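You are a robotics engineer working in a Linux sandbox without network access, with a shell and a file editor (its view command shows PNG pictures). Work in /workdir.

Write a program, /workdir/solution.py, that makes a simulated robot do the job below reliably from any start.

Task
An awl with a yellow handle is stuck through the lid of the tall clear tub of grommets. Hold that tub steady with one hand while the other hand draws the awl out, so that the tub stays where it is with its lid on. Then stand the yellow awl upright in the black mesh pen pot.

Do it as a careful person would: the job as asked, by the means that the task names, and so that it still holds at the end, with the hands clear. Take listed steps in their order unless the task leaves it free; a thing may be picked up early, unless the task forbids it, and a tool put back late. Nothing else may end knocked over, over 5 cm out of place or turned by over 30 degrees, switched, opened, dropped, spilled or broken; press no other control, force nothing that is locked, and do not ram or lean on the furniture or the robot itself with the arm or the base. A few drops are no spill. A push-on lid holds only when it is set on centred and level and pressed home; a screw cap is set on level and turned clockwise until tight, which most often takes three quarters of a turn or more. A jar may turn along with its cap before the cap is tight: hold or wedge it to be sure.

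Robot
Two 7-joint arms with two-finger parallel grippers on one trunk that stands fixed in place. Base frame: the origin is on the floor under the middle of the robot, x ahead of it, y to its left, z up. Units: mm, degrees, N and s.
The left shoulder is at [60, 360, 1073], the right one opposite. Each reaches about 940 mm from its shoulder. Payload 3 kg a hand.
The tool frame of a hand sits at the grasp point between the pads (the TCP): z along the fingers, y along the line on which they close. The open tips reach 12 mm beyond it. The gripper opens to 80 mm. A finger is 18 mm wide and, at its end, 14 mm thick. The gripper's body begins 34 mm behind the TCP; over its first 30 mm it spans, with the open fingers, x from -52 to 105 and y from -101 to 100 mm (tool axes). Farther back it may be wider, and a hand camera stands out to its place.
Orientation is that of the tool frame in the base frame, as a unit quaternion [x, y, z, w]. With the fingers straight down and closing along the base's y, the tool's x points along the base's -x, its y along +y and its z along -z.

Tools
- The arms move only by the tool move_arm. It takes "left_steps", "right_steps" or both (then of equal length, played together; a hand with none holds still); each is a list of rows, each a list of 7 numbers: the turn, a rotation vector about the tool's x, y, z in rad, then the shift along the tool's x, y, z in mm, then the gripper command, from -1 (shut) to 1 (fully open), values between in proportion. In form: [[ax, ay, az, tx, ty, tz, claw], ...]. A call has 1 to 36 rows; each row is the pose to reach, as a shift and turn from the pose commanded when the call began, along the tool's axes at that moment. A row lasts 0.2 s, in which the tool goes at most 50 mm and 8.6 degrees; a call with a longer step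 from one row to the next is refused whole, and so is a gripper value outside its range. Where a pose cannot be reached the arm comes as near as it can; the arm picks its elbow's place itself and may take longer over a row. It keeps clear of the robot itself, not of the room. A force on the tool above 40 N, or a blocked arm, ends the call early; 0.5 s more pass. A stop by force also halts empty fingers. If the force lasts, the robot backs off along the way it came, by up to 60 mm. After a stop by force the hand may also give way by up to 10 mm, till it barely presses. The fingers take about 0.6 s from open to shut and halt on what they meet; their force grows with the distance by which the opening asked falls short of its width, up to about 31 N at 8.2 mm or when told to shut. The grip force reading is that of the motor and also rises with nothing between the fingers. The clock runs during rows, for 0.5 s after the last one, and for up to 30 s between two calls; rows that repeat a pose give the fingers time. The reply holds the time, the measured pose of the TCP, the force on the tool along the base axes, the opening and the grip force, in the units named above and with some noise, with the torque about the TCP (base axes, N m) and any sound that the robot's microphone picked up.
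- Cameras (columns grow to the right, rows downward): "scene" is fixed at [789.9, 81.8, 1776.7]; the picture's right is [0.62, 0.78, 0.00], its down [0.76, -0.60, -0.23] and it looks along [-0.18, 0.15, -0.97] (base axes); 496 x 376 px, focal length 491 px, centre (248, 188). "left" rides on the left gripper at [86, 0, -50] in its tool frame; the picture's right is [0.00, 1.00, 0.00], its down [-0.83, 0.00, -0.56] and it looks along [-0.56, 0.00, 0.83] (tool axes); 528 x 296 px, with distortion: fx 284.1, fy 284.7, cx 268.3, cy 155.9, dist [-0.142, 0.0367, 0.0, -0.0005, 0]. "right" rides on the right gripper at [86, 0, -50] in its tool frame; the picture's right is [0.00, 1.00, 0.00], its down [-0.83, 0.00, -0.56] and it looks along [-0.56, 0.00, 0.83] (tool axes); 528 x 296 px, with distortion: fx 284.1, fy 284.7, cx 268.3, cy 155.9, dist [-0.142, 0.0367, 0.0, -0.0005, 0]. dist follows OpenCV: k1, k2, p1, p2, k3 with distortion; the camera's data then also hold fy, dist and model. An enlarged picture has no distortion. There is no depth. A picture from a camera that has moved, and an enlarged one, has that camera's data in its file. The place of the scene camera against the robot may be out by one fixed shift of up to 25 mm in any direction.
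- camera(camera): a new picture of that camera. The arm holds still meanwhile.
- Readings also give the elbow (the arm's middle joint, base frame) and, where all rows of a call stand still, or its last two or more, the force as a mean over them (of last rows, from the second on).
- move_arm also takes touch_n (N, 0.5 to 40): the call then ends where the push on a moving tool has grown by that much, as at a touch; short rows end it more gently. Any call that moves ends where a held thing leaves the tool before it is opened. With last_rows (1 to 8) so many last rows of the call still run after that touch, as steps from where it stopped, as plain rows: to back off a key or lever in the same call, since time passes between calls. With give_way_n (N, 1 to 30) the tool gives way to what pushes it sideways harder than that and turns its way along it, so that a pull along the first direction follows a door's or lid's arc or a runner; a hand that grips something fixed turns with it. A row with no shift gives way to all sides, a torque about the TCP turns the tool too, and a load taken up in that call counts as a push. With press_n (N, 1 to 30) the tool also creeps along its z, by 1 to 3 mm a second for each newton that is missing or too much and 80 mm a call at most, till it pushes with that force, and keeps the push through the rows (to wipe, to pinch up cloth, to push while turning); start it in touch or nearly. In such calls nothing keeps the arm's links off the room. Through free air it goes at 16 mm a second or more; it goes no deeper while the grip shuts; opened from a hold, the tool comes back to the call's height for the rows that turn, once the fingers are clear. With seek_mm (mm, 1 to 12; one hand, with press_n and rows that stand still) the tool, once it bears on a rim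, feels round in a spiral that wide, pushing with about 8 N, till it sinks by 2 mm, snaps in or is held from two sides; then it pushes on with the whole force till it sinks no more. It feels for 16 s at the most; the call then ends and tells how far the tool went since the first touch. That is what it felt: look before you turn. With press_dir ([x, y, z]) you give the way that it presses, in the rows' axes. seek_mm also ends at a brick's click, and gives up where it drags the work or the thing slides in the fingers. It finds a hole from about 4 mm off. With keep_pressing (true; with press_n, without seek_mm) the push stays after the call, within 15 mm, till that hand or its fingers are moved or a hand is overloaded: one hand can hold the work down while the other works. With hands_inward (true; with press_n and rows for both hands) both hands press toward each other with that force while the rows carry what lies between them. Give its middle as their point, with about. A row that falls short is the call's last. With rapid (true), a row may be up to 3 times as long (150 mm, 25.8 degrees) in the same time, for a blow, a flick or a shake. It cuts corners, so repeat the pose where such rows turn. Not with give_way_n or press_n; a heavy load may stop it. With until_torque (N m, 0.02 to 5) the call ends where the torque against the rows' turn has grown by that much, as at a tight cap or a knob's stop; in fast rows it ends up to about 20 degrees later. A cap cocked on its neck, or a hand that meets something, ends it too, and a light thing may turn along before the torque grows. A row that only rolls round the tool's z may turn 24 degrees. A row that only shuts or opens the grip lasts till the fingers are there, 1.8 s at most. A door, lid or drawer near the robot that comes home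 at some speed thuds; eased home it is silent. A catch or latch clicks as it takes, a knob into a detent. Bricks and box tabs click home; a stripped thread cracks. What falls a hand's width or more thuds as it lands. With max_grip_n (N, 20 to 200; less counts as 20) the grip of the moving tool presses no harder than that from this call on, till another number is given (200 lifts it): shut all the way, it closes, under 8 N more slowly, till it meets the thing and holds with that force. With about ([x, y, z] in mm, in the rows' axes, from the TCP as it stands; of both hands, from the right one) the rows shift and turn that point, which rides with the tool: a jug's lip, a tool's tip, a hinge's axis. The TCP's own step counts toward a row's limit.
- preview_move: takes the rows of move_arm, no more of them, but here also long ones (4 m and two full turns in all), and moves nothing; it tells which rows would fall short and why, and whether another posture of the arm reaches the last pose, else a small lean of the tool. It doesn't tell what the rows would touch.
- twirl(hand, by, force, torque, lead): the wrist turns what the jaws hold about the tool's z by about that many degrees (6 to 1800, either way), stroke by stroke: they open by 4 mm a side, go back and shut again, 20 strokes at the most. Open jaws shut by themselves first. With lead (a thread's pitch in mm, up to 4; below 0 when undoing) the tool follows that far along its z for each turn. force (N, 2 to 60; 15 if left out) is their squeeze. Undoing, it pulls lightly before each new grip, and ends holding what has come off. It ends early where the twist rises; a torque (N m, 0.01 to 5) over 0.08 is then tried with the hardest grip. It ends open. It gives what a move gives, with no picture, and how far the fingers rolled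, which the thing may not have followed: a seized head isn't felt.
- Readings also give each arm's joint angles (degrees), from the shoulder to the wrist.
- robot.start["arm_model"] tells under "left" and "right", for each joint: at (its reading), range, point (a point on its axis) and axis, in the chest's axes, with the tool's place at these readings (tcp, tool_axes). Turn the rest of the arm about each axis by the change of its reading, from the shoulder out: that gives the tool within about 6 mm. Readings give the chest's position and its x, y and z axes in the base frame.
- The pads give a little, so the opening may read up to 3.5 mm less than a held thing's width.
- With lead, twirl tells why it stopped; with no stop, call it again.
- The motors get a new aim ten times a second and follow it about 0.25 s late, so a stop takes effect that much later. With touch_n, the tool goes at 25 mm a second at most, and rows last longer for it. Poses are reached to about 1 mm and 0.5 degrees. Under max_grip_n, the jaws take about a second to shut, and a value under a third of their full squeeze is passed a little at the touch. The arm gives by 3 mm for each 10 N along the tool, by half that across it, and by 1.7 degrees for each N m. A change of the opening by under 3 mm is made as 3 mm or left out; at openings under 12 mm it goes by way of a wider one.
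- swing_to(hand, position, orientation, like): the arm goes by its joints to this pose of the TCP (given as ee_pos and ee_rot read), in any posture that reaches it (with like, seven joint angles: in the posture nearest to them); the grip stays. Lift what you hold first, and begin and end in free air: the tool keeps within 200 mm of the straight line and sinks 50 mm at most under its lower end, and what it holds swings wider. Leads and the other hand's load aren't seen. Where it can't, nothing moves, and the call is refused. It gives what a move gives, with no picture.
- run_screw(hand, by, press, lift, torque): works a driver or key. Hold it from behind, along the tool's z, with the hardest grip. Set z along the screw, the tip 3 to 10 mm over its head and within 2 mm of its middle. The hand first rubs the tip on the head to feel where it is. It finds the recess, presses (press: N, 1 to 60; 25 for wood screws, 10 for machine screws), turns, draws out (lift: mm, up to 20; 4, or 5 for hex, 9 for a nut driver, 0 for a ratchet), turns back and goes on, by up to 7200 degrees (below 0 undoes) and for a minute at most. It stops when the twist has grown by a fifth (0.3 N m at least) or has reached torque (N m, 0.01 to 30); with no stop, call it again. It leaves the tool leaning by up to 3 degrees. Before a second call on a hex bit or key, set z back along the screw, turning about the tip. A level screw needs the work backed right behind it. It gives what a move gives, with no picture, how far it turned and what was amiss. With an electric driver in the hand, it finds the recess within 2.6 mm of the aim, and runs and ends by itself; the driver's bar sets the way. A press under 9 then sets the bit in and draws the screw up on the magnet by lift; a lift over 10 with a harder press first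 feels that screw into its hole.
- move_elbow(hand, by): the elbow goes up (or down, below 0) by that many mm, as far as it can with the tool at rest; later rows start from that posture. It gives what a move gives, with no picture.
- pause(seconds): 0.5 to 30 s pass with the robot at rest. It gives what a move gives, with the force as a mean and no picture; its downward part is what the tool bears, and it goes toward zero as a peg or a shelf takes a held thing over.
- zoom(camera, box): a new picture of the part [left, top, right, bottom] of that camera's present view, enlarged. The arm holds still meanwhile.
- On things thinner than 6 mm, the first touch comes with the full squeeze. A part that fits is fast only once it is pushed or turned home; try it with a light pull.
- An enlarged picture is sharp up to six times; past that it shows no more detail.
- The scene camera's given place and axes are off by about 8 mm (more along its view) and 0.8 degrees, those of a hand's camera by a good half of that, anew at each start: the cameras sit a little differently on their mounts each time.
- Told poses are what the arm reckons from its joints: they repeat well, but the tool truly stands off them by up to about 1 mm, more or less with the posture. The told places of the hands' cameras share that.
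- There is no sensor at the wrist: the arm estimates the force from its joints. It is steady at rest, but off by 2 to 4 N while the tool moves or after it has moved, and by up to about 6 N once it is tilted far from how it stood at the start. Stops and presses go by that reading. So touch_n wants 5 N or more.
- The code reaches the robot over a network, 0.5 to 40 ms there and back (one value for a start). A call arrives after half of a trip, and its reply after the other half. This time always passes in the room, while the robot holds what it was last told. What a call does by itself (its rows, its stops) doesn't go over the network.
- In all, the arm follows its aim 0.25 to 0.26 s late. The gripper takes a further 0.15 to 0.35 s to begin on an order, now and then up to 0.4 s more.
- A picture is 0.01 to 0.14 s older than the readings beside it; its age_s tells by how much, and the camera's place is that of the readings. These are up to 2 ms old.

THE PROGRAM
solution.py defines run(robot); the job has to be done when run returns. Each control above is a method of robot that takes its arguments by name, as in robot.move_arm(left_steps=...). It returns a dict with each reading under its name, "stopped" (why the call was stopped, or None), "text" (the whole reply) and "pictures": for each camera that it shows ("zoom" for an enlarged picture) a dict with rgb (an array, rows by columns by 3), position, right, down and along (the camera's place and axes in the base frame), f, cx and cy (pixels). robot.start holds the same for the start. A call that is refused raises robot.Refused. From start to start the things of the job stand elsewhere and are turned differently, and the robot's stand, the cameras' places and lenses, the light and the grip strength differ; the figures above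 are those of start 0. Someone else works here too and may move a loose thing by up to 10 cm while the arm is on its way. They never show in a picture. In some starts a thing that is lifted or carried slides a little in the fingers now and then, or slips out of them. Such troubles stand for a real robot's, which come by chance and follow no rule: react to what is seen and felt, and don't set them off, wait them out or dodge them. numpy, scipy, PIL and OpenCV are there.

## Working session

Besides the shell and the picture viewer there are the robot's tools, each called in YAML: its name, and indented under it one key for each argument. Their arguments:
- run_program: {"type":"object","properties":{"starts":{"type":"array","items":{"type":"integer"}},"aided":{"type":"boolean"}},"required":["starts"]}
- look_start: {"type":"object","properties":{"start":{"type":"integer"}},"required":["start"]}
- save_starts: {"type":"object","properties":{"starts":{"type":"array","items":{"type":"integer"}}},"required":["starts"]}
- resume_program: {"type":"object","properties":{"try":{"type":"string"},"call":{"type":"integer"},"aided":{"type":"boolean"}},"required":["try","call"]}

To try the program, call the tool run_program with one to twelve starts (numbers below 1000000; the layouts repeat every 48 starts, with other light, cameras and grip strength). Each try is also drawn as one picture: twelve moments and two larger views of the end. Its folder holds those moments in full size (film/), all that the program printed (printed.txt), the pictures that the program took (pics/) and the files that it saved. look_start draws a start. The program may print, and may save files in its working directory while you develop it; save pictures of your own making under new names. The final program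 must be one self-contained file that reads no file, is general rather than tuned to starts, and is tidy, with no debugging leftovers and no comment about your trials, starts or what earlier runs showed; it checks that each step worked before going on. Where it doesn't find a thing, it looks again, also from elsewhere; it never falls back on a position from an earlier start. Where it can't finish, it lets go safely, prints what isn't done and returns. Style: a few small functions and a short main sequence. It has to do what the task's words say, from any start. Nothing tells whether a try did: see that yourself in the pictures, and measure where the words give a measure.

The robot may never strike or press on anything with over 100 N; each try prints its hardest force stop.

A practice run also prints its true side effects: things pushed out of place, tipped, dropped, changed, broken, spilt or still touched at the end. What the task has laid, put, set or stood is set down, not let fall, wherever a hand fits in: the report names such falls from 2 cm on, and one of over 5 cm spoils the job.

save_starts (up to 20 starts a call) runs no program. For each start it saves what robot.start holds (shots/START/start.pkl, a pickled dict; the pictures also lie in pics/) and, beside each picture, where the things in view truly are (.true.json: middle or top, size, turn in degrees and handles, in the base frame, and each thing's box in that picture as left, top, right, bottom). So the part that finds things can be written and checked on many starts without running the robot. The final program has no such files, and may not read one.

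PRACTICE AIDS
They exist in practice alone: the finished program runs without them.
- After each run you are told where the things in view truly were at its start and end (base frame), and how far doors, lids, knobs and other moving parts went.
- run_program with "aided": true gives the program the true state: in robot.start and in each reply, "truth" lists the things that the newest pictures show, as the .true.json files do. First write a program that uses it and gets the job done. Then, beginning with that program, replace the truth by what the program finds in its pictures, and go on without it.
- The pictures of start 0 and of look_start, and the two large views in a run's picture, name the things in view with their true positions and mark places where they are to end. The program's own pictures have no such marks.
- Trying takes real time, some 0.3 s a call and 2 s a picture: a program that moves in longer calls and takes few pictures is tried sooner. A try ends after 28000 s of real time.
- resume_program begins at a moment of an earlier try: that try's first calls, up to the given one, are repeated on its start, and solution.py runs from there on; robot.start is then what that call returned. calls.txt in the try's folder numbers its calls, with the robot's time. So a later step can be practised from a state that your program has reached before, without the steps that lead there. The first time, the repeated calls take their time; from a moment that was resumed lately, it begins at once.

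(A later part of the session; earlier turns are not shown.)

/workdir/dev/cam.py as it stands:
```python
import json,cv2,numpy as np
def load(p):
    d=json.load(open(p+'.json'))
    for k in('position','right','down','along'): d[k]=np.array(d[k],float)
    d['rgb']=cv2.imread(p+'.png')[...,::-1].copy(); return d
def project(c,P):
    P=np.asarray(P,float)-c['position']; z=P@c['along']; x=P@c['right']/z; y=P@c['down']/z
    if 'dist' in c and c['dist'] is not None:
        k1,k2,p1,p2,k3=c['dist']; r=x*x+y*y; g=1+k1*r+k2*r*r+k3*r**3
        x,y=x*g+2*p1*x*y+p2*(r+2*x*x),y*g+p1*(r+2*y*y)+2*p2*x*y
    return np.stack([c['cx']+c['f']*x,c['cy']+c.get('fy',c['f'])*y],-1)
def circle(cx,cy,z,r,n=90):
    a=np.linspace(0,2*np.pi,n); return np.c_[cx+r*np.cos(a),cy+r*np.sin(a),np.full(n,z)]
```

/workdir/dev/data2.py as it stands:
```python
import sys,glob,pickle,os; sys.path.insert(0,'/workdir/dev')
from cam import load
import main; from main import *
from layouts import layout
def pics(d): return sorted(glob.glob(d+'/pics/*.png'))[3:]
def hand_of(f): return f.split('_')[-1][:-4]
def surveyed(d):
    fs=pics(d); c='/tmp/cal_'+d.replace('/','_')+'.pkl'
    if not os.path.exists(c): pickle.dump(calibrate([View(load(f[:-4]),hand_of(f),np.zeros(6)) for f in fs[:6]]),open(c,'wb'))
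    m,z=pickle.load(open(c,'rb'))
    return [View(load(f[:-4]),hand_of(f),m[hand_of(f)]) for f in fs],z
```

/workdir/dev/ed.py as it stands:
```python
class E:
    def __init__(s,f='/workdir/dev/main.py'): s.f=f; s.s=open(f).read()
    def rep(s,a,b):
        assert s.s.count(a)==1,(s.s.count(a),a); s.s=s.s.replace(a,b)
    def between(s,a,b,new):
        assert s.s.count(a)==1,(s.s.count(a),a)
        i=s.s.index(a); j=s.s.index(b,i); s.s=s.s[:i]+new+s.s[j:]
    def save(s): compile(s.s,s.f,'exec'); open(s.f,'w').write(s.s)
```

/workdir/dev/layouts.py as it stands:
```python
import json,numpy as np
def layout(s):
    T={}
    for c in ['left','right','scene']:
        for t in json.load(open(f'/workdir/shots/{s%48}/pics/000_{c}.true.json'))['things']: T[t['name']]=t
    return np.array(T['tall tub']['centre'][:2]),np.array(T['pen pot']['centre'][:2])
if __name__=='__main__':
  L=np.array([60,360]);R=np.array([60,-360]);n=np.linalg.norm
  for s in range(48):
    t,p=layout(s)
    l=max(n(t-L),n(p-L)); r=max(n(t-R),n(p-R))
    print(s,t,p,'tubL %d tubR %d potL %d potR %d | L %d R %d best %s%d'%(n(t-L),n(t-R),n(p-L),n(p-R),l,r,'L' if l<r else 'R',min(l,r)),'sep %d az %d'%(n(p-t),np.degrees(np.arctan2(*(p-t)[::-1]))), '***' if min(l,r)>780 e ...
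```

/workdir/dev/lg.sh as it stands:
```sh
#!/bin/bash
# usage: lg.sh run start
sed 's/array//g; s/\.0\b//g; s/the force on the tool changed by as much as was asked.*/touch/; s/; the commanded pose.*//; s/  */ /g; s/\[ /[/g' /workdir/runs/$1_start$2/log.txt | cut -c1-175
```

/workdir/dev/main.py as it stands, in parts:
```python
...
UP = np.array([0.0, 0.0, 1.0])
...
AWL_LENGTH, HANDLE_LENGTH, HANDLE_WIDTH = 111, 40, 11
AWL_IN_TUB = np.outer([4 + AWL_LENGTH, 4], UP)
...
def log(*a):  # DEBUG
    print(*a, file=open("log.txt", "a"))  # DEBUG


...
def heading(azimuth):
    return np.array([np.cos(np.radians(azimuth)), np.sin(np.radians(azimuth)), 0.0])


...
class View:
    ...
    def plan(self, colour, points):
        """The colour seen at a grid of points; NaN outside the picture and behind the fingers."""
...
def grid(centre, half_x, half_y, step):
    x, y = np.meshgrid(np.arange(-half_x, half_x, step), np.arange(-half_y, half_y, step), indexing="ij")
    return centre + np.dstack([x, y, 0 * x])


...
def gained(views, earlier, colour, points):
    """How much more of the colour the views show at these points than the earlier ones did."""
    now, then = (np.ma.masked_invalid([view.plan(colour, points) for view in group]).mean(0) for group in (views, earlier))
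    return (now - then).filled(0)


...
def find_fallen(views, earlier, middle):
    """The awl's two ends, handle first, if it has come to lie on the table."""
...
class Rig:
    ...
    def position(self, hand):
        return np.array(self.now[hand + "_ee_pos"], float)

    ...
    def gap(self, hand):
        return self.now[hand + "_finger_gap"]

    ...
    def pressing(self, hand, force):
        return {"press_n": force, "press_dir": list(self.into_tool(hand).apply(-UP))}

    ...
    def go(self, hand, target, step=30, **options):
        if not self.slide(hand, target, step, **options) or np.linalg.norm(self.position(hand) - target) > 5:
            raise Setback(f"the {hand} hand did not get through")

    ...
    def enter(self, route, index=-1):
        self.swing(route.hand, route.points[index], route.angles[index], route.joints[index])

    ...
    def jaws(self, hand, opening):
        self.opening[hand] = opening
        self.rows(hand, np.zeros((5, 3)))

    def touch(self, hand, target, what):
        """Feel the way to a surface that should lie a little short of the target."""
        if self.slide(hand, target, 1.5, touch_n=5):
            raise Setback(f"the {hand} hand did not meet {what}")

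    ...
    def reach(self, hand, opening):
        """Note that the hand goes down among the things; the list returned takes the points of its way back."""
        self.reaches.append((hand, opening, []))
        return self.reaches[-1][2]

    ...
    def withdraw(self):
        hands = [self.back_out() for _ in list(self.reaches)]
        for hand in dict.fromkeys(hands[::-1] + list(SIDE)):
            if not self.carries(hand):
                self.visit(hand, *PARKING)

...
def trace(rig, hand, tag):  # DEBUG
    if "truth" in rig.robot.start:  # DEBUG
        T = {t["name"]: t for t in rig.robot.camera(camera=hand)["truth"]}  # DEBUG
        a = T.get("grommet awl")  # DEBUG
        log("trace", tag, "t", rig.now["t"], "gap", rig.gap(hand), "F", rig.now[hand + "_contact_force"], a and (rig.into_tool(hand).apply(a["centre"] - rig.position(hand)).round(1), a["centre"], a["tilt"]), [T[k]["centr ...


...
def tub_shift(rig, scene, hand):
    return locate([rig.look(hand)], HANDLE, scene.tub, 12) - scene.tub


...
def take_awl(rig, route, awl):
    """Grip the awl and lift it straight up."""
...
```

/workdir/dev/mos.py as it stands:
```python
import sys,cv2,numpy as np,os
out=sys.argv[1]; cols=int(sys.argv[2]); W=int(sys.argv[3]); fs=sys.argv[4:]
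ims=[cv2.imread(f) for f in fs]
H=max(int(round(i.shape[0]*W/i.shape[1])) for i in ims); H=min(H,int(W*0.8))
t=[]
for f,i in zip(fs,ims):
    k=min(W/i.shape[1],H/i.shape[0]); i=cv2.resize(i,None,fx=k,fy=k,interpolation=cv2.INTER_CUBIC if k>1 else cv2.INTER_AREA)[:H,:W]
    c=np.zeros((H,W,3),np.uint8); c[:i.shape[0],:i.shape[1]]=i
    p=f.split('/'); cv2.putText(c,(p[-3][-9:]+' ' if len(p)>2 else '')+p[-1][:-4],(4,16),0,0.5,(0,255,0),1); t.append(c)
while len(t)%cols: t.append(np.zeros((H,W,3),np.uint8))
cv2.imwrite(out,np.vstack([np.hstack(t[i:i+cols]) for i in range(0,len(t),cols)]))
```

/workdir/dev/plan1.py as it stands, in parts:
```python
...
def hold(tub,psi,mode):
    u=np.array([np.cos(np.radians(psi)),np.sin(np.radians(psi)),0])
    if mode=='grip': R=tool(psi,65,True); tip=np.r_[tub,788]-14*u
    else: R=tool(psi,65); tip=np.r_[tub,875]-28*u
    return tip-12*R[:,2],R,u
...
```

```bash
cd /workdir; grep -h "left the tool" runs/035_start32/log.txt runs/035_start37/log.txt | cut -c1-160; grep -A3 "trace entry" runs/035_start32/log.txt | grep -v "^trace\|^find"| cut -c1-200; grep -A2 "trace entry" runs/035_start37/log.txt | cut -c1-200
```

```text
slide left [ 9.8 -5.5 62.1] [0.1, 0.6, 0.4] 0.0 stopped in row 7 (left hand): the held thing left the tool; the commanded pose is now the measured one
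slide left [ -0.5  -0.7 -83. ] [1.4, -0.3, 0.4] 0.0 stopped in row 6 (left hand): the held thing left the tool; the commanded pose is now the measured one
SETBACK 236.8 the left hand did not get through stopped in row 6 (left hand): the held thing left the tool; the commanded pose is now the measured one
slide left [-4.8 16.3 91.8] [1.0, 2.5, 0.4] 0.0 stopped in row 3 (left hand): the held thing left the tool; the commanded pose is now the measured one
slide left [  0.   -0.1 -69.7] [1.1, 0.6, -0.2] 0.0 stopped in row 8 (left hand): the held thing left the tool; the commanded pose is now the measured one
SETBACK 379.8 the left hand did not get through stopped in row 8 (left hand): the held thing left the tool; the commanded pose is now the measured one
SETBACK 448.2 the awl is not in the fingers stopped in row 4 (left hand): the held thing left the tool; the commanded pose is now the measured one
slide right [0.6 0.1 0.5] [-0.4, 0.3, -0.9] 0.0 stopped in row 1 (right hand): the held thing left the tool; the commanded pose is now the measured one
SETBACK 108.5 the right hand did not get through stopped in row 1 (right hand): the held thing left the tool; the commanded pose is now the measured one
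slide left [ 9.8 -5.5 62.1] [0.1, 0.6, 0.4] 0.0 stopped in row 7 (left hand): the held thing left the tool; the commanded pose is now the measured one
--
slide left [-4.8 16.3 91.8] [1.0, 2.5, 0.4] 0.0 stopped in row 3 (left hand): the held thing left the tool; the commanded pose is now the measured one
--
slide left [ 0.2 -1.   3.6] [0.9, -0.1, 1.1] 9.8 stopped in row 16 (left hand): the force on the tool changed by as much as was asked; the commanded pose now lies on the row's line, as far along as th
down [-0.8 -0.  -3.7]
trace entry t 107.5 gap 10.9 F [-1.4, -0.5, -0.3] (array([ 1.9, -0.5, 57.9]), [586.0, 248.0, 943.0], 10) [[602.0, -102.0, 812.0], [620.0, 279.0, 809.0]]
slide right [0.6 0.1 0.5] [-0.4, 0.3, -0.9] 0.0 stopped in row 1 (right hand): the held thing left the tool; the commanded pose is now the measured one
SETBACK 108.5 the right hand did not get through stopped in row 1 (right hand): the held thing left the tool; the commanded pose is now the measured one
--
trace entry t 184.3 gap 11.2 F [-0.6, 1.3, 2.1] (array([45.9, -0.3, 22.9]), [645.0, 240.0, 942.0], 9) [[602.0, -102.0, 812.0], [620.0, 279.0, 809.0]]
slide left [ 0.8 -1.3  7.2] [0.4, 1.6, 3.1] 11.2 stopped in row 13 (left hand): the force on the tool changed by as much as was asked; the commanded pose now lies on the row's line, as far along as th
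down [ 0.  -0.1 -0.1]
```

```bash
cd /workdir; cat > dev/t14.py <<'EOF'
import sys,re; sys.path.insert(0,'/workdir/dev')
from data2 import *
main.log=lambda *a: None
def surveys(d):
    """groups of six survey views, with logged fallen estimates"""
    v,z=surveyed(d); out=[]; i=6
    while i<len(v)-5:
        g=v[i:i+6]
        if [w.hand for w in g]==['left','right']*3 and all(w.position[2]>1150 for w in g) and abs(g[0].position[1]-358)<25: out.append(g); i+=6
        else: i+=1
    return v[:6],out,z
if __name__=='__main__':
  rows=[]
  for d in sys.argv[1:]:
    first,gs,z=surveys(d)
    for g in gs:
        try: awl=find_fallen(g,first,np.array([600.,0,z]))
        except Setback: continue
        u=(awl[1]-awl[0])/111; c=awl[0]+20*u; w=np.cross(UP,u)
        a,b=np.meshgrid(np.arange(-100,100,.8),np.arange(-20,20,.8)); P=c+a[...,None]*u+b[...,None]*w-2*UP
        ims=[]
        for view in g:
            for k in range(3): view.colours[k]=view.picture['rgb'][...,k]
            im=np.dstack([view.plan(k,P) for k in range(3)]); ims.append(np.uint8(np.nan_to_num(im)))
        rows.append(np.hstack(ims))
  cv2.imwrite('/tmp/a.png',np.vstack(rows)[...,::-1])
EOF
cd /tmp; python3 /workdir/dev/t14.py /workdir/runs/035_start{21,11,14,32,37}
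```

```text
(no output)
```

View /tmp/a.png

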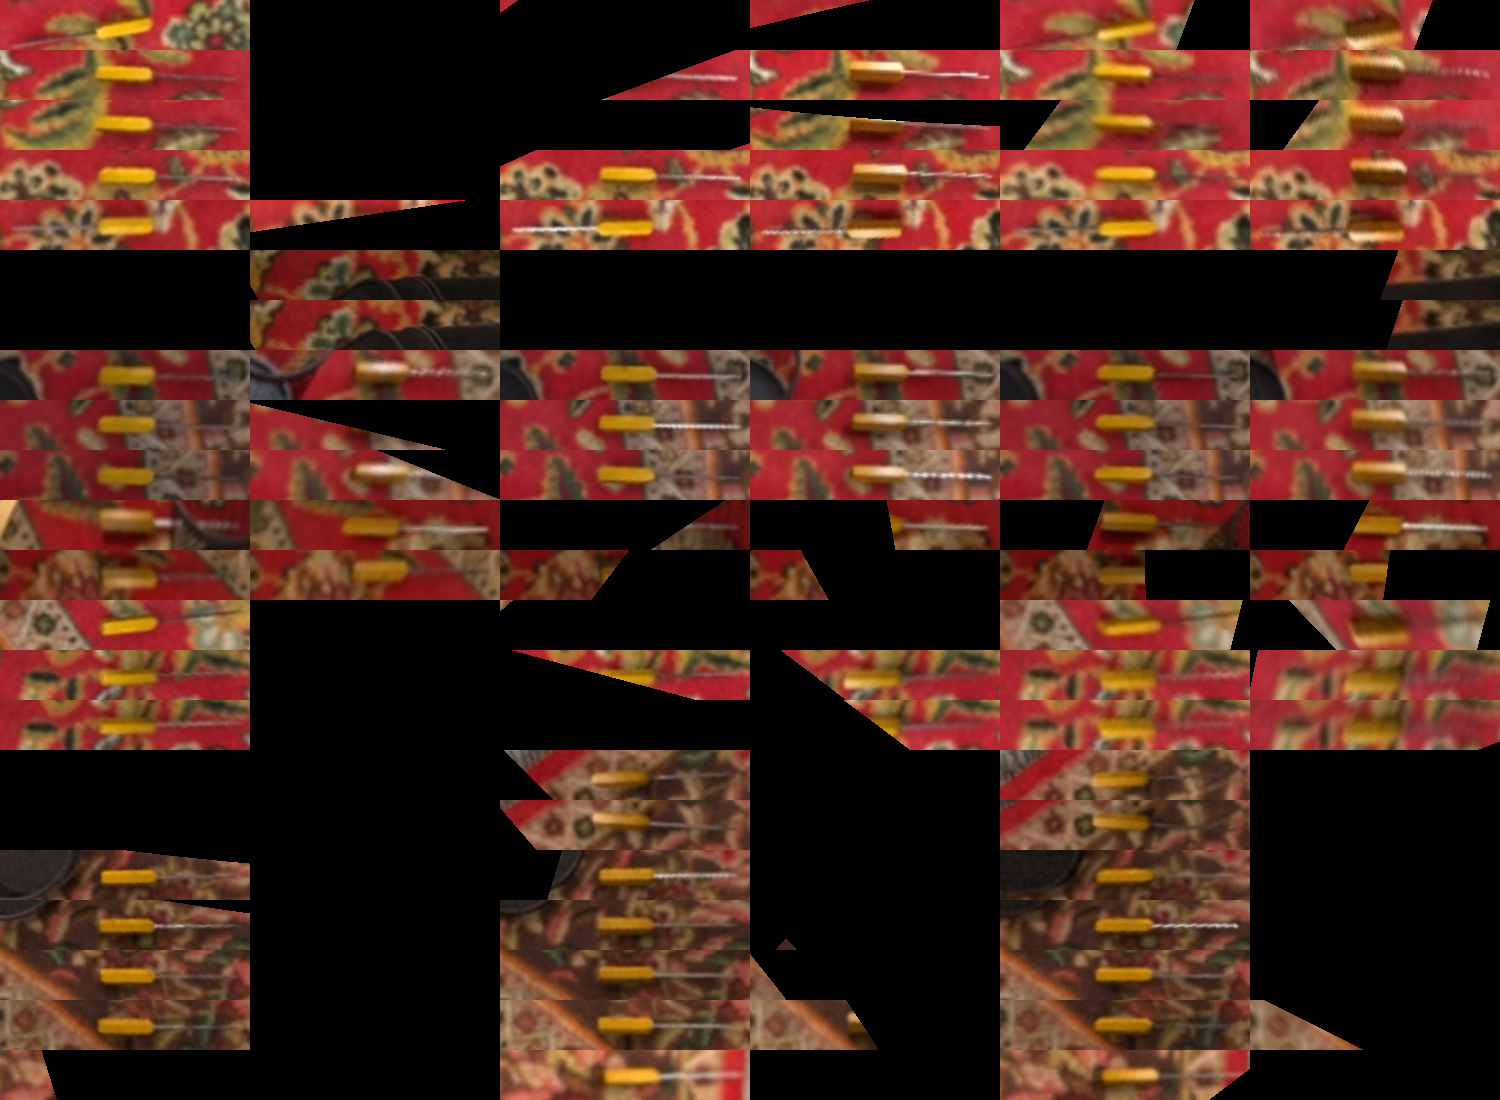

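```bash
cd /workdir; cat > dev/t15.py <<'EOF'
import sys,re,pickle; sys.path.insert(0,'/workdir/dev')
from t14 import *
def feats(view):
    r,g,b=cv2.split(view.picture['rgb'].astype(np.float32))
    t=np.log((b+10)/(r+10)); view.colours['steel']=t-cv2.GaussianBlur(t,(0,0),2)
    t=np.log((g+b+20)/(r+10)); view.colours['steel2']=t-cv2.GaussianBlur(t,(0,0),2)
    t=np.log(b+10); view.colours['steel3']=t-cv2.GaussianBlur(t,(0,0),2)
def fit(views,earlier,c,col,wt):
    centres=grid(c,10,10,1).reshape(-1,1,3); fits=[]
    for az in range(0,360,2):
        ends,along=centres-20*heading(az),np.outer(np.arange(1,108,2),heading(az))
        h=gained(views,earlier,'yellow',ends+along[:20]).mean(1); n=gained(views,earlier,col,ends+along[22:]-2*UP).mean(1)
        k=(h+wt*n).argmax(); fits.append((h[k]+wt*n[k],az,h[k],n[k]))
    b=max(fits); r=max(f for f in fits if abs((f[1]-b[1])%360-180)<60)
    return '%3d h%.2f n%.2f lead %.2f'%(b[1],b[2],b[3],b[0]-r[0])
for d in sys.argv[1:]:
    first,gs,z=surveys(d)
    for v in first: feats(v)
    for g in gs:
        try: awl=find_fallen(g,first,np.array([600.,0,z]))
        except Setback: continue
        for v in g: feats(v)
        u=(awl[1]-awl[0])/111; c=awl[0]+20*u
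        print(d[-11:],'%3d'%(np.degrees(np.arctan2(u[1],u[0]))%360),*[' | '+fit(g,first,c,col,1) for col in ('steel','steel2','steel3')],flush=True)
EOF
cd /tmp; python3 /workdir/dev/t15.py /workdir/runs/035_start{21,11,14,32,37}
```

```text
035_start21 340  | 150 h0.50 n0.05 lead 0.00  | 150 h0.50 n0.06 lead 0.02  | 340 h0.53 n0.02 lead 0.02
035_start21 145  | 146 h0.50 n0.17 lead 0.15  | 146 h0.50 n0.19 lead 0.17  | 146 h0.49 n0.17 lead 0.10
035_start21 144  | 144 h0.56 n0.11 lead 0.07  | 144 h0.57 n0.11 lead 0.08  | 144 h0.56 n0.09 lead 0.03
035_start21 149  | 152 h0.47 n0.14 lead 0.12  | 152 h0.47 n0.13 lead 0.11  | 150 h0.48 n0.12 lead 0.10
035_start21 344  | 162 h0.58 n0.08 lead 0.06  | 162 h0.58 n0.06 lead 0.05  | 162 h0.58 n0.11 lead 0.09
035_start21 160  | 108 h0.10 n0.05 lead 0.02  | 108 h0.10 n0.05 lead 0.02  | 160 h0.11 n0.21 lead 0.12
035_start21 162  | 136 h0.13 n0.03 lead 0.02  | 136 h0.13 n0.02 lead 0.01  | 162 h0.10 n0.24 lead 0.14
035_start11 144  | 144 h0.43 n0.19 lead 0.15  | 144 h0.44 n0.20 lead 0.16  | 144 h0.43 n0.22 lead 0.17
035_start11 142  | 142 h0.52 n0.11 lead 0.10  | 142 h0.52 n0.09 lead 0.07  | 142 h0.51 n0.23 lead 0.20
035_start11 134  | 134 h0.44 n0.10 lead 0.07  | 134 h0.44 n0.08 lead 0.05  | 134 h0.43 n0.18 lead 0.13
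035_start14 336  | 338 h0.46 n0.26 lead 0.25  | 338 h0.46 n0.21 lead 0.20  | 338 h0.47 n0.36 lead 0.35
035_start14 176  | 176 h0.37 n0.11 lead 0.09  | 176 h0.37 n0.11 lead 0.09  | 178 h0.37 n0.09 lead 0.02
035_start32 346  | 336 h0.66 n0.03 lead 0.02  | 336 h0.66 n0.03 lead 0.03  | 348 h0.66 n0.05 lead 0.03
035_start32 290  | 290 h0.56 n0.19 lead 0.19  | 290 h0.56 n0.19 lead 0.19  | 290 h0.56 n0.14 lead 0.14
035_start32 292  | 290 h0.58 n0.20 lead 0.19  | 292 h0.58 n0.21 lead 0.20  | 290 h0.58 n0.18 lead 0.17
035_start32 260  | 260 h0.40 n0.13 lead 0.12  | 260 h0.40 n0.09 lead 0.09  | 258 h0.35 n0.25 lead 0.17
035_start32 256  | 262 h0.39 n0.09 lead 0.08  | 262 h0.39 n0.07 lead 0.06  | 256 h0.38 n0.19 lead 0.14
035_start32 197  | 198 h0.61 n0.14 lead 0.12  | 198 h0.61 n0.09 lead 0.08  | 198 h0.61 n0.25 lead 0.22
035_start32 194  | 194 h0.62 n0.24 lead 0.24  | 194 h0.62 n0.19 lead 0.19  | 194 h0.62 n0.53 lead 0.52
035_start32 188  | 188 h0.59 n0.16 lead 0.12  | 190 h0.60 n0.11 lead 0.08  | 188 h0.59 n0.30 lead 0.24
035_start32 183  | 184 h0.64 n0.14 lead 0.14  | 184 h0.64 n0.08 lead 0.08  | 184 h0.63 n0.33 lead 0.32
035_start37 130  | 130 h0.34 n0.17 lead 0.10  | 126 h0.37 n0.11 lead 0.08  | 130 h0.34 n0.29 lead 0.22
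```

```bash
cd /workdir; for s in 40 42 8 10 38 41 43; do echo == $s; dev/lg.sh 035 $s | grep "^plan\|^hold\|before hold\|held\|pinched\|lifted\|lookout" | sed 's/gap.*\[\[/[[/; s/\], \[.*\]\]/]/' | tr '\n' ';' | sed 's/trace //g'; echo; done; grep -n "move_arm\|camera\|swing" runs/035_start40/calls.txt | sed -n 18,40p | cut -c1-150
```

```text
== 40
plan right [90. 72. 135.] 54 [255. 0. 0.] 79;before hold t 55.1 [[600, -108, 812];hold [2.2 -0.1 -0.1] [-0.9, -2, 16.2] 42.8 10.1;held t 65.7 [[603, -105, 812];pinched t 81 [[605, -104, 812];lifted t 84.8 [[605, -104, 812];lookout t 103.2 [[605, -103, 812];
== 42
plan left [-110. 72. -135.] 78 [60. 0. 0.] 79;before hold t 55.4 [[600, -53, 812];hold [1.7 -0.8 -0.5] [2.5, 1.4, 16.4] 42.6 9.7;held t 65.3 [[601, -54, 812];pinched t 80.7 [[601, -54, 812];lifted t 84.5 [[601, -54, 812];lookout t 105.5 [[601, -55, 812];
== 8
plan left [-100. 72. -135.] 79 [60. 0. 0.] 83;before hold t 50.5 [[700, -110, 812];hold [1.6 -0.7 0.7] [3.5, 0.7, 15.9] 42.3 9.6;held t 60 [[701, -111, 812];pinched t 74.8 [[701, -112, 812];lifted t 78.5 [[701, -112, 812];lookout t 98.8 [[701, -113, 812];
== 10
plan left [-70. 72. -135.] 33 [90. 0. 0.] 48;before hold t 52.9 [[600, -264, 812];hold [3.2 -0.9 0.7] [2.4, 4.3, 15.9] 42.1 6.2;held t 62.1 [[600, -265, 812];pinched t 76.4 [[599, -266, 812];lifted t 80.1 [[599, -267, 812];lookout t 97.5 [[600, -267, 812];
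== 38
plan left [-60. 72. -135.] 45 [105. 0. 0.] 76;before hold t 51.6 [[700, -128, 812];hold [1.7 -0. 1. ] [-3.3, -0.2, 15.8] 41.9 5.7;held t 61.5 [[700, -129, 812];pinched t 76.1 [[699, -129, 812];lifted t 80.5 [[699, -129, 812];lookout t 99.4 [[700, -130, 812];
== 41
plan left [-90. 72. -135.] 80 [75. 0. 0.] 80;before hold t 51.7 [[691, -200, 812];hold [2.3 -0.4 1.1] [2.8, 1.2, 15.9] 43.2 7.2;held t 61.5 [[691, -200, 812];pinched t 78.4 [[691, -200, 812];lifted t 82.2 [[691, -200, 812];lookout t 101.5 [[691, -201, 812];
== 43
plan left [-110. 72. -135.] 70 [45. 0. 0.] 22;before hold t 54.1 [[498, -150, 812];hold [2.4 -0.3 1.7] [2.7, -3.1, 15.2] 42.3 6.2;held t 63.7 [[498, -150, 812];pinched t 78.6 [[497, -150, 812];lifted t 82.4 [[497, -150, 812];lookout t 105 [[496, -151, 812];
18:18 43.5 s camera
19:19 49.7 s move_arm
20:20 49.7 s camera
21:21 55.1 s move_arm
22:22 55.2 s camera
23:23 55.3 s camera
24:24 57.6 s move_arm
25:25 60.2 s move_arm
26:26 62.4 s move_arm
27:27 65.7 s move_arm
28:28 65.7 s camera
29:29 65.8 s camera
30:30 68.8 s move_arm
31:31 69.7 s swing_to
32:32 70.4 s move_arm
33:33 75.1 s move_arm
34:34 79.1 s move_arm
35:35 81.0 s move_arm
36:36 81.1 s camera
37:37 84.8 s move_arm
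38:38 84.8 s camera
39:39 86.8 s move_arm
40:40 87.7 s move_arm
```

```bash
cd /workdir; ls runs/035_start40/film runs/035_start40/pics | tr '\n' ' ' | sed 's/[0-9]*_[a-z]*.json//g'
```

```text
runs/035_start40/film: 00_0s.png 01_13s.png 02_38s.png 03_44s.png 04_55s.png 05_66s.png 06_81s.png 07_92s.png 08_106s.png 09_112s.png 10_126s.png 11_139s.png  runs/035_start40/pics:  000_left.png  000_right.png  000_scene.png  002_left.png  004_right.png  007_left.png  009_right.png  012_left.png  014_right.png  023_left.png  026_left.png  029_left.png  030_left.png  037_left.png  038_left.png  047_left.png  049_left.png  060_left.png  061_left.png  064_left.png  065_left.png  070_left.png  076_left.png  081_left.png  084_left.png 
```

```bash
cd /workdir; python3 dev/mos.py /tmp/a.png 2 750 runs/035_start40/film/04_55s.png runs/035_start40/film/05_66s.png runs/035_start40/film/06_81s.png runs/035_start40/pics/038_left.png
```

```text
(no output)
```

View /tmp/a.png

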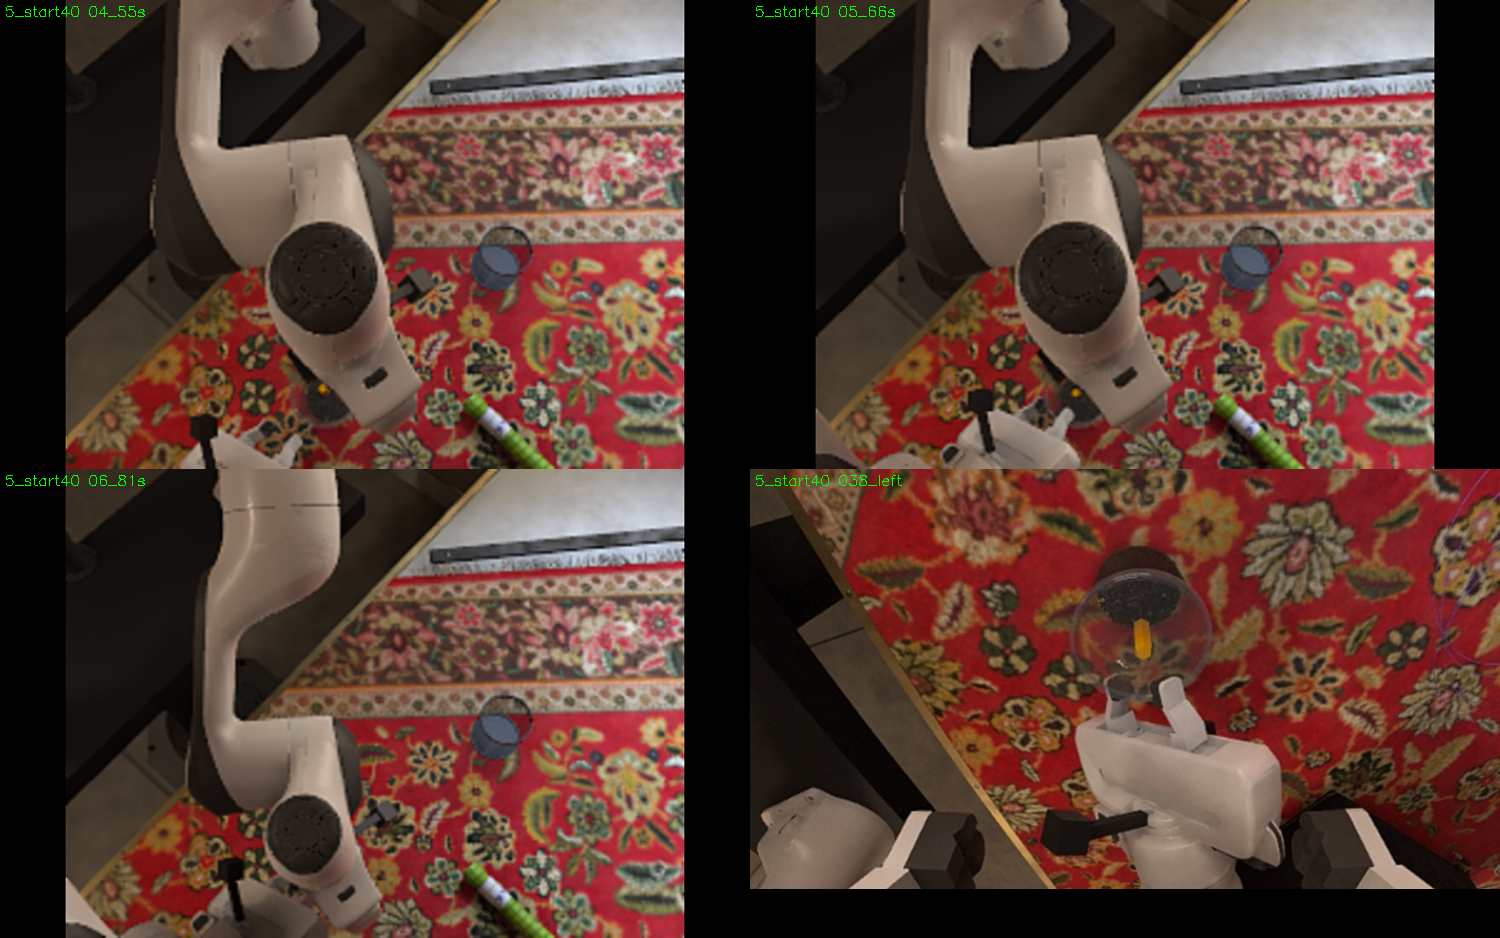

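```bash
cd /workdir; cat > /tmp/ed3.py <<'EOF'
import sys; sys.path.insert(0,'/workdir/dev')
from ed import E
e=E()
e.rep('''        shade = np.log(green + 10)
''','''        shade, steel = np.log(green + 10), 1.3 * np.log(blue + 10) - np.log(red + 10)
''')
e.rep('''            "pattern": shade''','''            "steel": steel - cv2.GaussianBlur(steel, (0, 0), 2),
            "pattern": shade''')
e.between('        ends, along = centres - HANDLE_LENGTH','    log("fallen"','''        ends, along = centres - HANDLE_LENGTH / 2 * heading(azimuth), np.outer(np.arange(1, 108, 2), heading(azimuth))
        handle = gained(views, earlier, "yellow", ends + along[:20]).mean(1)
        needle = gained(views, earlier, "steel", ends + along[22:] - 2 * UP).mean(1)
        best = (handle + needle).argmax()
        fits.append((handle[best] + needle[best], handle[best], azimuth, ends[best, 0]))
    _, score, azimuth, end = max(fits)
''')
e.rep('if score < 0.28:','if score < 0.22:')
e.save()
EOF
python3 /tmp/ed3.py; cat > dev/e19.py <<'EOF'


def hold_tub(rig, scene, hold, draw):
    hand = hold.hand
    rig.jaws(hand, 53)
    rig.enter(draw)
    rig.enter(hold)
    way_back = rig.reach(hand, 53)
    for point, step in ((hold.points[2], 30), (hold.points[1], 8)):
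        way_back.append(rig.position(hand))
        rig.go(hand, point + tub_shift(rig, scene, draw.hand), step, touch_n=10 if step < 10 else 40)
    end = hold.points[0] + tub_shift(rig, scene, draw.hand)
    def tub():
        T = {t["name"]: t for t in rig.robot.camera(camera=draw.hand)["truth"]}
        return np.array(T["tall tub"]["centre"])
    t0 = tub()
    log(hand, hold.angles[0], "aim error", (end - hold.points[0] + scene.tub - t0)[:2].round(1))
    way_back += [rig.position(hand), end + 12 * UP]
    rig.go(hand, end + 8 * UP, 5, touch_n=10)
    rig.touch(hand, end - 8 * UP, "the lid")
    for rig.opening[hand] in (53, 49.8, 46.6, 43.4, 40.2, 37):
        rig.rows(hand, np.zeros((8, 3)), keep_pressing=True, **rig.pressing(hand, 16))
        log(rig.opening[hand], rig.gap(hand), rig.now[hand + "_gripper_force"], rig.now[hand + "_contact_force"], (rig.position(hand) - end).round(1), (tub() - t0)[:2])
    raise KeyError


_run = run
def run(robot):
    with contextlib.suppress(KeyError):
        _run(robot)
EOF
cat dev/main.py dev/e19.py > solution.py
```

```text
(no output)
```

run_program:
  starts: [40,38,32,10,44]
  aided: true

```text
start 40: the program ran to its end; ended at 78 s after 37 calls; force stops 0; side effects: tub tall is still touched; tub tall/cap is still touched; picture: runs/036_start40/film.png
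truly, at the start (base frame, mm): tall tub middle [600.0, -108.0, 812.0], turned -90.0 degrees; grommet awl middle [599.0, -108.0, 819.0], turned -70.0 degrees; pen pot middle [674.0, 231.0, 809.0], turned -137.0 degrees; tall tub lid middle [600.0, -108.0, 863.0], turned -90.0 degrees
truly, at the end (base frame, mm): tall tub middle [598.0, -105.0, 812.0], turned -82.0 degrees; grommet awl middle [599.0, -107.0, 819.0], turned -62.0 degrees; pen pot middle [674.0, 231.0, 809.0], turned -137.0 degrees; tall tub lid middle [598.0, -106.0, 863.0], turned -73.0 degrees
truly, parts that move: tool case lid turns from 0 (shut) to 105 (open) degrees: -0 at the start, -0 to -0 on the way, -0 at the end

start 38: the program ran to its end; ended at 68 s after 37 calls; force stops 0; side effects: tub tall is still touched; tub tall/cap is still touched; picture: runs/036_start38/film.png
truly, at the start (base frame, mm): tall tub middle [700.0, -128.0, 812.0], turned -90.0 degrees; grommet awl middle [699.0, -128.0, 819.0], turned -70.0 degrees; pen pot middle [693.0, 159.0, 809.0], turned 168.0 degrees; tall tub lid middle [700.0, -128.0, 863.0], turned -90.0 degrees
truly, at the end (base frame, mm): tall tub middle [699.0, -129.0, 812.0], turned -89.0 degrees; grommet awl middle [697.0, -128.0, 820.0], turned -69.0 degrees; pen pot middle [693.0, 159.0, 809.0], turned 168.0 degrees; tall tub lid middle [698.0, -128.0, 863.0], turned -88.0 degrees

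start 32: the program ran to its end; ended at 75 s after 37 calls; force stops 0; side effects: tub tall is still touched; tub tall/cap is still touched; picture: runs/036_start32/film.png
truly, at the start (base frame, mm): tall tub middle [600.0, -38.0, 812.0], turned -90.0 degrees; grommet awl middle [599.0, -38.0, 819.0], turned -70.0 degrees; pen pot middle [651.0, 384.0, 809.0], turned -37.0 degrees; tall tub lid middle [600.0, -38.0, 863.0], turned -90.0 degrees
truly, at the end (base frame, mm): tall tub middle [603.0, -35.0, 812.0], turned -95.0 degrees; grommet awl middle [603.0, -37.0, 819.0], turned -75.0 degrees; pen pot middle [651.0, 384.0, 809.0], turned -37.0 degrees; tall tub lid middle [603.0, -36.0, 863.0], turned -99.0 degrees

start 10: the program ran to its end; ended at 72 s after 37 calls; force stops 0; side effects: tub tall is still touched; tub tall/cap is still touched; picture: runs/036_start10/film.png
truly, at the start (base frame, mm): tall tub middle [600.0, -264.0, 812.0], turned -90.0 degrees; grommet awl middle [599.0, -264.0, 819.0], turned -70.0 degrees; pen pot middle [673.0, -139.0, 809.0], turned 1.0 degrees; tall tub lid middle [600.0, -264.0, 863.0], turned -90.0 degrees
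truly, at the end (base frame, mm): tall tub middle [599.0, -266.0, 812.0], turned -89.0 degrees; grommet awl middle [598.0, -265.0, 820.0], turned -69.0 degrees; pen pot middle [673.0, -139.0, 809.0], turned 1.0 degrees; tall tub lid middle [599.0, -265.0, 863.0], turned -88.0 degrees

start 44: the program ran to its end; ended at 77 s after 37 calls; force stops 0; side effects: tub tall is still touched; tub tall/cap is still touched; picture: runs/036_start44/film.png
truly, at the start (base frame, mm): tall tub middle [600.0, 30.0, 812.0], turned -90.0 degrees; grommet awl middle [599.0, 30.0, 819.0], turned -70.0 degrees; pen pot middle [594.0, 484.0, 809.0], turned 88.0 degrees; tall tub lid middle [600.0, 30.0, 863.0], turned -90.0 degrees
truly, at the end (base frame, mm): tall tub middle [604.0, 35.0, 812.0], turned -99.0 degrees; grommet awl middle [604.0, 33.0, 820.0], turned -79.0 degrees; pen pot middle [594.0, 484.0, 809.0], turned 88.0 degrees; tall tub lid middle [604.0, 34.0, 863.0], turned -101.0 degrees
```

```bash
cd /workdir; cp dev/main.py solution.py; for s in 40 38 32 10 44; do dev/lg.sh 036 $s | grep -v "^find\|^slide\|^plan"; done
```

```text
right [90. 72. 45.] aim error [0. 2.]
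53 55.2 6.8 [-1, -1, 16.5] [1.5 -0.2 -5. ] [0. 1.]
49.8 52.1 6.3 [-0.6, -0.5, 16.2] [0.8 -0.1 -3.9] [1. 1.]
46.6 49.3 9.7 [0.9, -1.8, 15.6] [0.7 0.2 -2.7] [1. 1.]
43.4 46.5 11 [3.1, -1.8, 16] [1.2 0. -2. ] [1. 2.]
40.2 44 10.3 [2.2, -1.6, 16.3] [1.7 0.1 -0.8] [0. 2.]
37 39.4 8.7 [1.7, -2, 15.5] [1.8 -0.2 0.6] [-2. 3.]
left [-60. 72. -135.] aim error [-3.5 2.5]
53 54.3 4.2 [-7, -0.5, 15.2] [0.5 -0.4 -2. ] [1. 0.]
49.8 51.8 4.6 [-4.8, -1.9, 16.5] [1.2 -0.2 -1.2] [1. 0.]
46.6 48.3 5.2 [-4, -1.7, 15.5] [1.8 0.3 0.2] [0. 0.]
43.4 44.9 5 [-3, -1.6, 16.4] [2.4 -0. 1.2] [0. -1.]
40.2 41.4 5 [-2.8, -1.4, 14.9] [2.1 0.4 2.4] [-1. -1.]
37 39.8 7.7 [-3.1, -1.2, 17] [1.9 -0. 2.9] [-1. -1.]
right [105. 72. 135.] aim error [-3.5 2.5]
53 55 5.7 [-5.3, 0.5, 16.3] [2. -0.7 -4.2] [1. 0.]
49.8 52.4 6.8 [-3.2, 1.6, 15.7] [2.1 0.2 -3.2] [1. 0.]
46.6 50.4 9.1 [-3.6, 1.5, 16.7] [2.5 0.6 -2.4] [1. 1.]
43.4 46.3 8.6 [-3.9, -0.4, 17.5] [2.6 0. -1.2] [2. 1.]
40.2 43.9 10.1 [-1.2, 0.7, 15.5] [2. 0.5 -0.3] [3. 2.]
37 40 8.5 [-5, 0, 17.3] [2.3 -0.2 1.2] [3. 3.]
left [-70. 72. -135.] aim error [-3. 3.]
53 54.3 4.5 [-1.1, 5.4, 16] [1.1 -0.6 -3.2] [1. -1.]
49.8 50.8 5.9 [-0.6, 3.7, 16.2] [1.8 -1. -2.1] [0. -1.]
46.6 48.5 5.8 [-1.6, 2.3, 16.6] [2.6 -0.5 -1.5] [0. -1.]
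43.4 45.3 5.9 [0.4, 2.5, 16.3] [3. -0.4 -0.2] [0. -1.]
40.2 42.1 6.6 [1.5, 2.5, 16.1] [3. -0.9 1.1] [-1. -2.]
37 39.8 8.4 [0.9, 2.9, 16.2] [2.8 -0.9 1.8] [-1. -2.]
right [100. 72. 135.] aim error [-0.5 3. ]
53 54.2 4.2 [0.4, 1.6, 14.9] [1.1 0.3 -3.7] [1. 2.]
49.8 51.9 6.1 [-0.2, 1.9, 16.8] [1.8 0.7 -2.7] [1. 2.]
46.6 49.2 7.7 [0.9, 2, 17.1] [1.5 0.8 -1.8] [2. 3.]
43.4 45.4 7.8 [1.4, 2.6, 16.8] [1.8 0.7 -0.5] [2. 4.]
40.2 42.9 7.9 [0.9, 2.1, 16.8] [1.6 0.5 0.6] [3. 4.]
37 39.4 9 [0.5, 2.8, 16.2] [1.8 0.2 1.6] [4. 5.]
```

View /workdir/runs/035_start40/film.png

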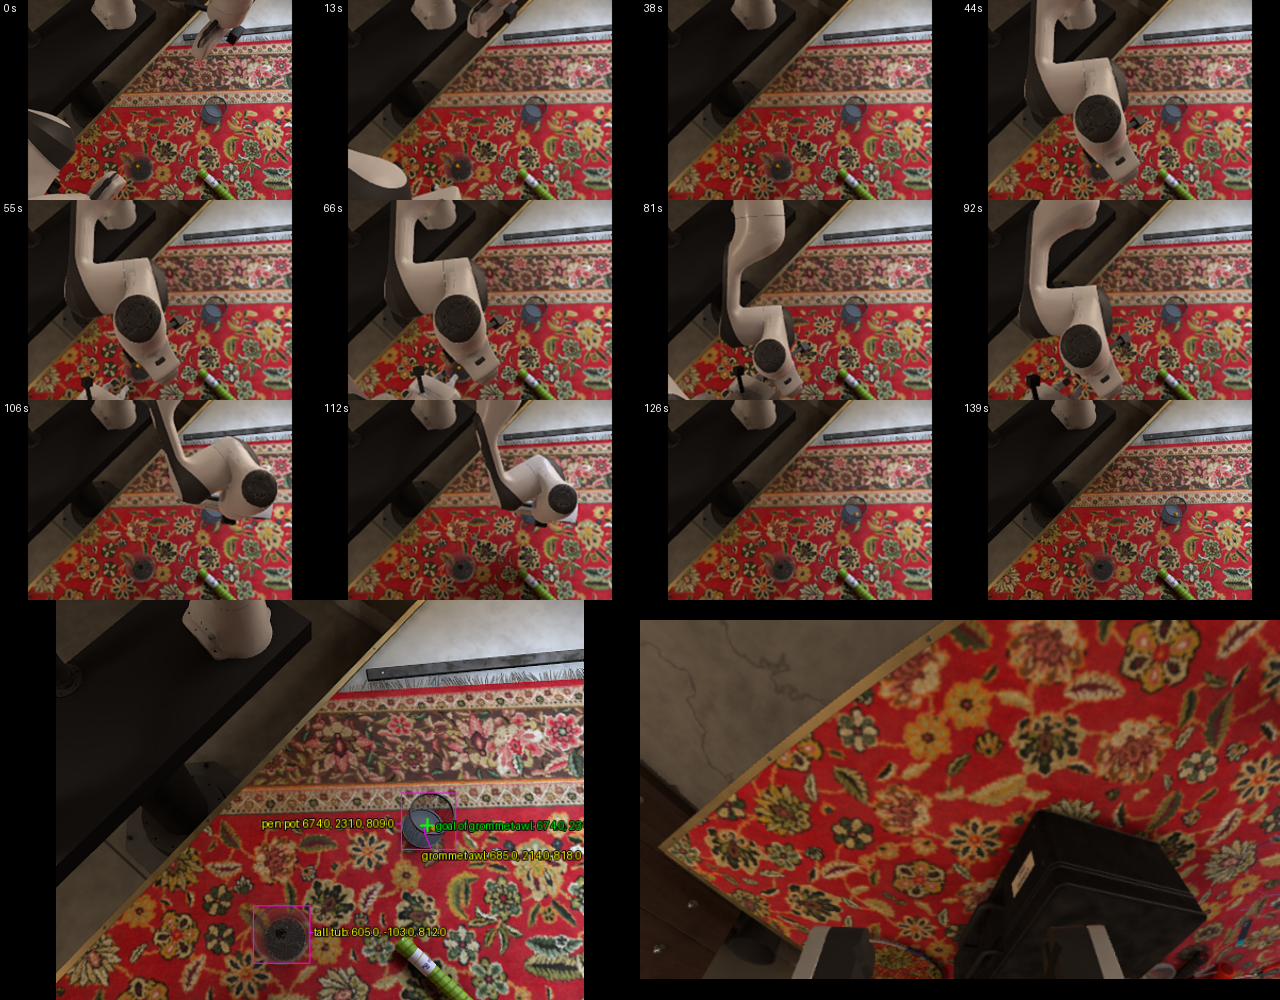

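```bash
cd /workdir; cat > /tmp/ed4.py <<'EOF'
import sys; sys.path.insert(0,'/workdir/dev')
from ed import E
e=E()
e.rep('''    for rig.opening[hand] in (50, 40):
        rig.rows(hand, np.zeros((8, 3)), keep_pressing=True, **rig.pressing(hand, 16))
''','''    for rig.opening[hand] in np.arange(50, 33, -3.2):
        rig.rows(hand, np.zeros((7, 3)), keep_pressing=True, **rig.pressing(hand, 16))
        if rig.now[hand + "_gripper_force"] > 7.5:
            break
''')
e.rep('''[T[k]["centre"] for k in ("tall tub", "pen pot") if k in T])''','''[(np.int32(T[k]["centre"]).tolist(), T[k].get("turn")) for k in ("tall tub", "tall tub lid") if k in T])''')
e.rep('''    take_awl(rig, draw, rig.scene.tub + AWL_IN_TUB)
    rig.withdraw()
''','''    take_awl(rig, draw, rig.scene.tub + AWL_IN_TUB)
    rig.withdraw()
    trace(rig, draw.hand, "let go")  # DEBUG
''')
e.rep('ROUNDS = 16','ROUNDS = 24')
e.save()
EOF
python3 /tmp/ed4.py; cp dev/main.py solution.py; python3 -c "
import json;print(json.load(open('shots/0/pics/000_scene.true.json')))"
```

```text
{'time_s': 0.0, 'things': [{'name': 'tall tub', 'centre': [650.0, 28.0, 812.0], 'size': [92.0, 92.0, 104.0], 'yaw': -90.0, 'tilt': 0, 'foot_top_z': [760.0, 864.0], 'box': [146, 231, 198, 282]}, {'name': 'grommet awl', 'centre': [649.0, 28.0, 819.0], 'size': [11.0, 12.0, 111.0], 'yaw': -70.0, 'tilt': 2, 'foot_top_z': [764.0, 875.0], 'box': [167, 251, 179, 261]}, {'name': 'pen pot', 'centre': [829.0, 380.0, 809.0], 'size': [80.0, 80.0, 98.0], 'yaw': -151.0, 'tilt': 0, 'foot_top_z': [760.0, 858.0], 'box': [348, 193, 402, 242]}, {'name': 'tall tub lid', 'centre': [650.0, 28.0, 863.0], 'size': [98.0, 98.0, 9.0], 'yaw': -90.0, 'tilt': 0, 'foot_top_z': [858.0, 867.0], 'box': [144, 229, 198, 284]}]}
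```

```bash
cd /workdir; sed -i 's/T\[k\].get("turn")/int(T[k]["yaw"])/' dev/main.py; cp dev/main.py solution.py
cat > dev/sum.sh <<'EOF'
#!/bin/bash
# usage: sum.sh run
for d in /workdir/runs/$1_start*; do s=${d##*start}; echo -n "$s: "; /workdir/dev/lg.sh $1 $s | grep "^plan\|^hold\|before hold\|let go\|^down\|stood\|^in pot" | sed 's/trace \(before hold\|let go\) t.*\[(\[/\1 ([/; s/trace stood.*\], \([0-9]*\)).*\[(.*/stood \1/; s/trace stood.*\], \([0-9]*\)) \[\]/stood \1/; s/\(in pot ([0-9]*\).*/\1)/' | tr '\n' ';' | cut -c1-330; echo; done
EOF
chmod +x dev/sum.sh
```

```text
(no output)
```

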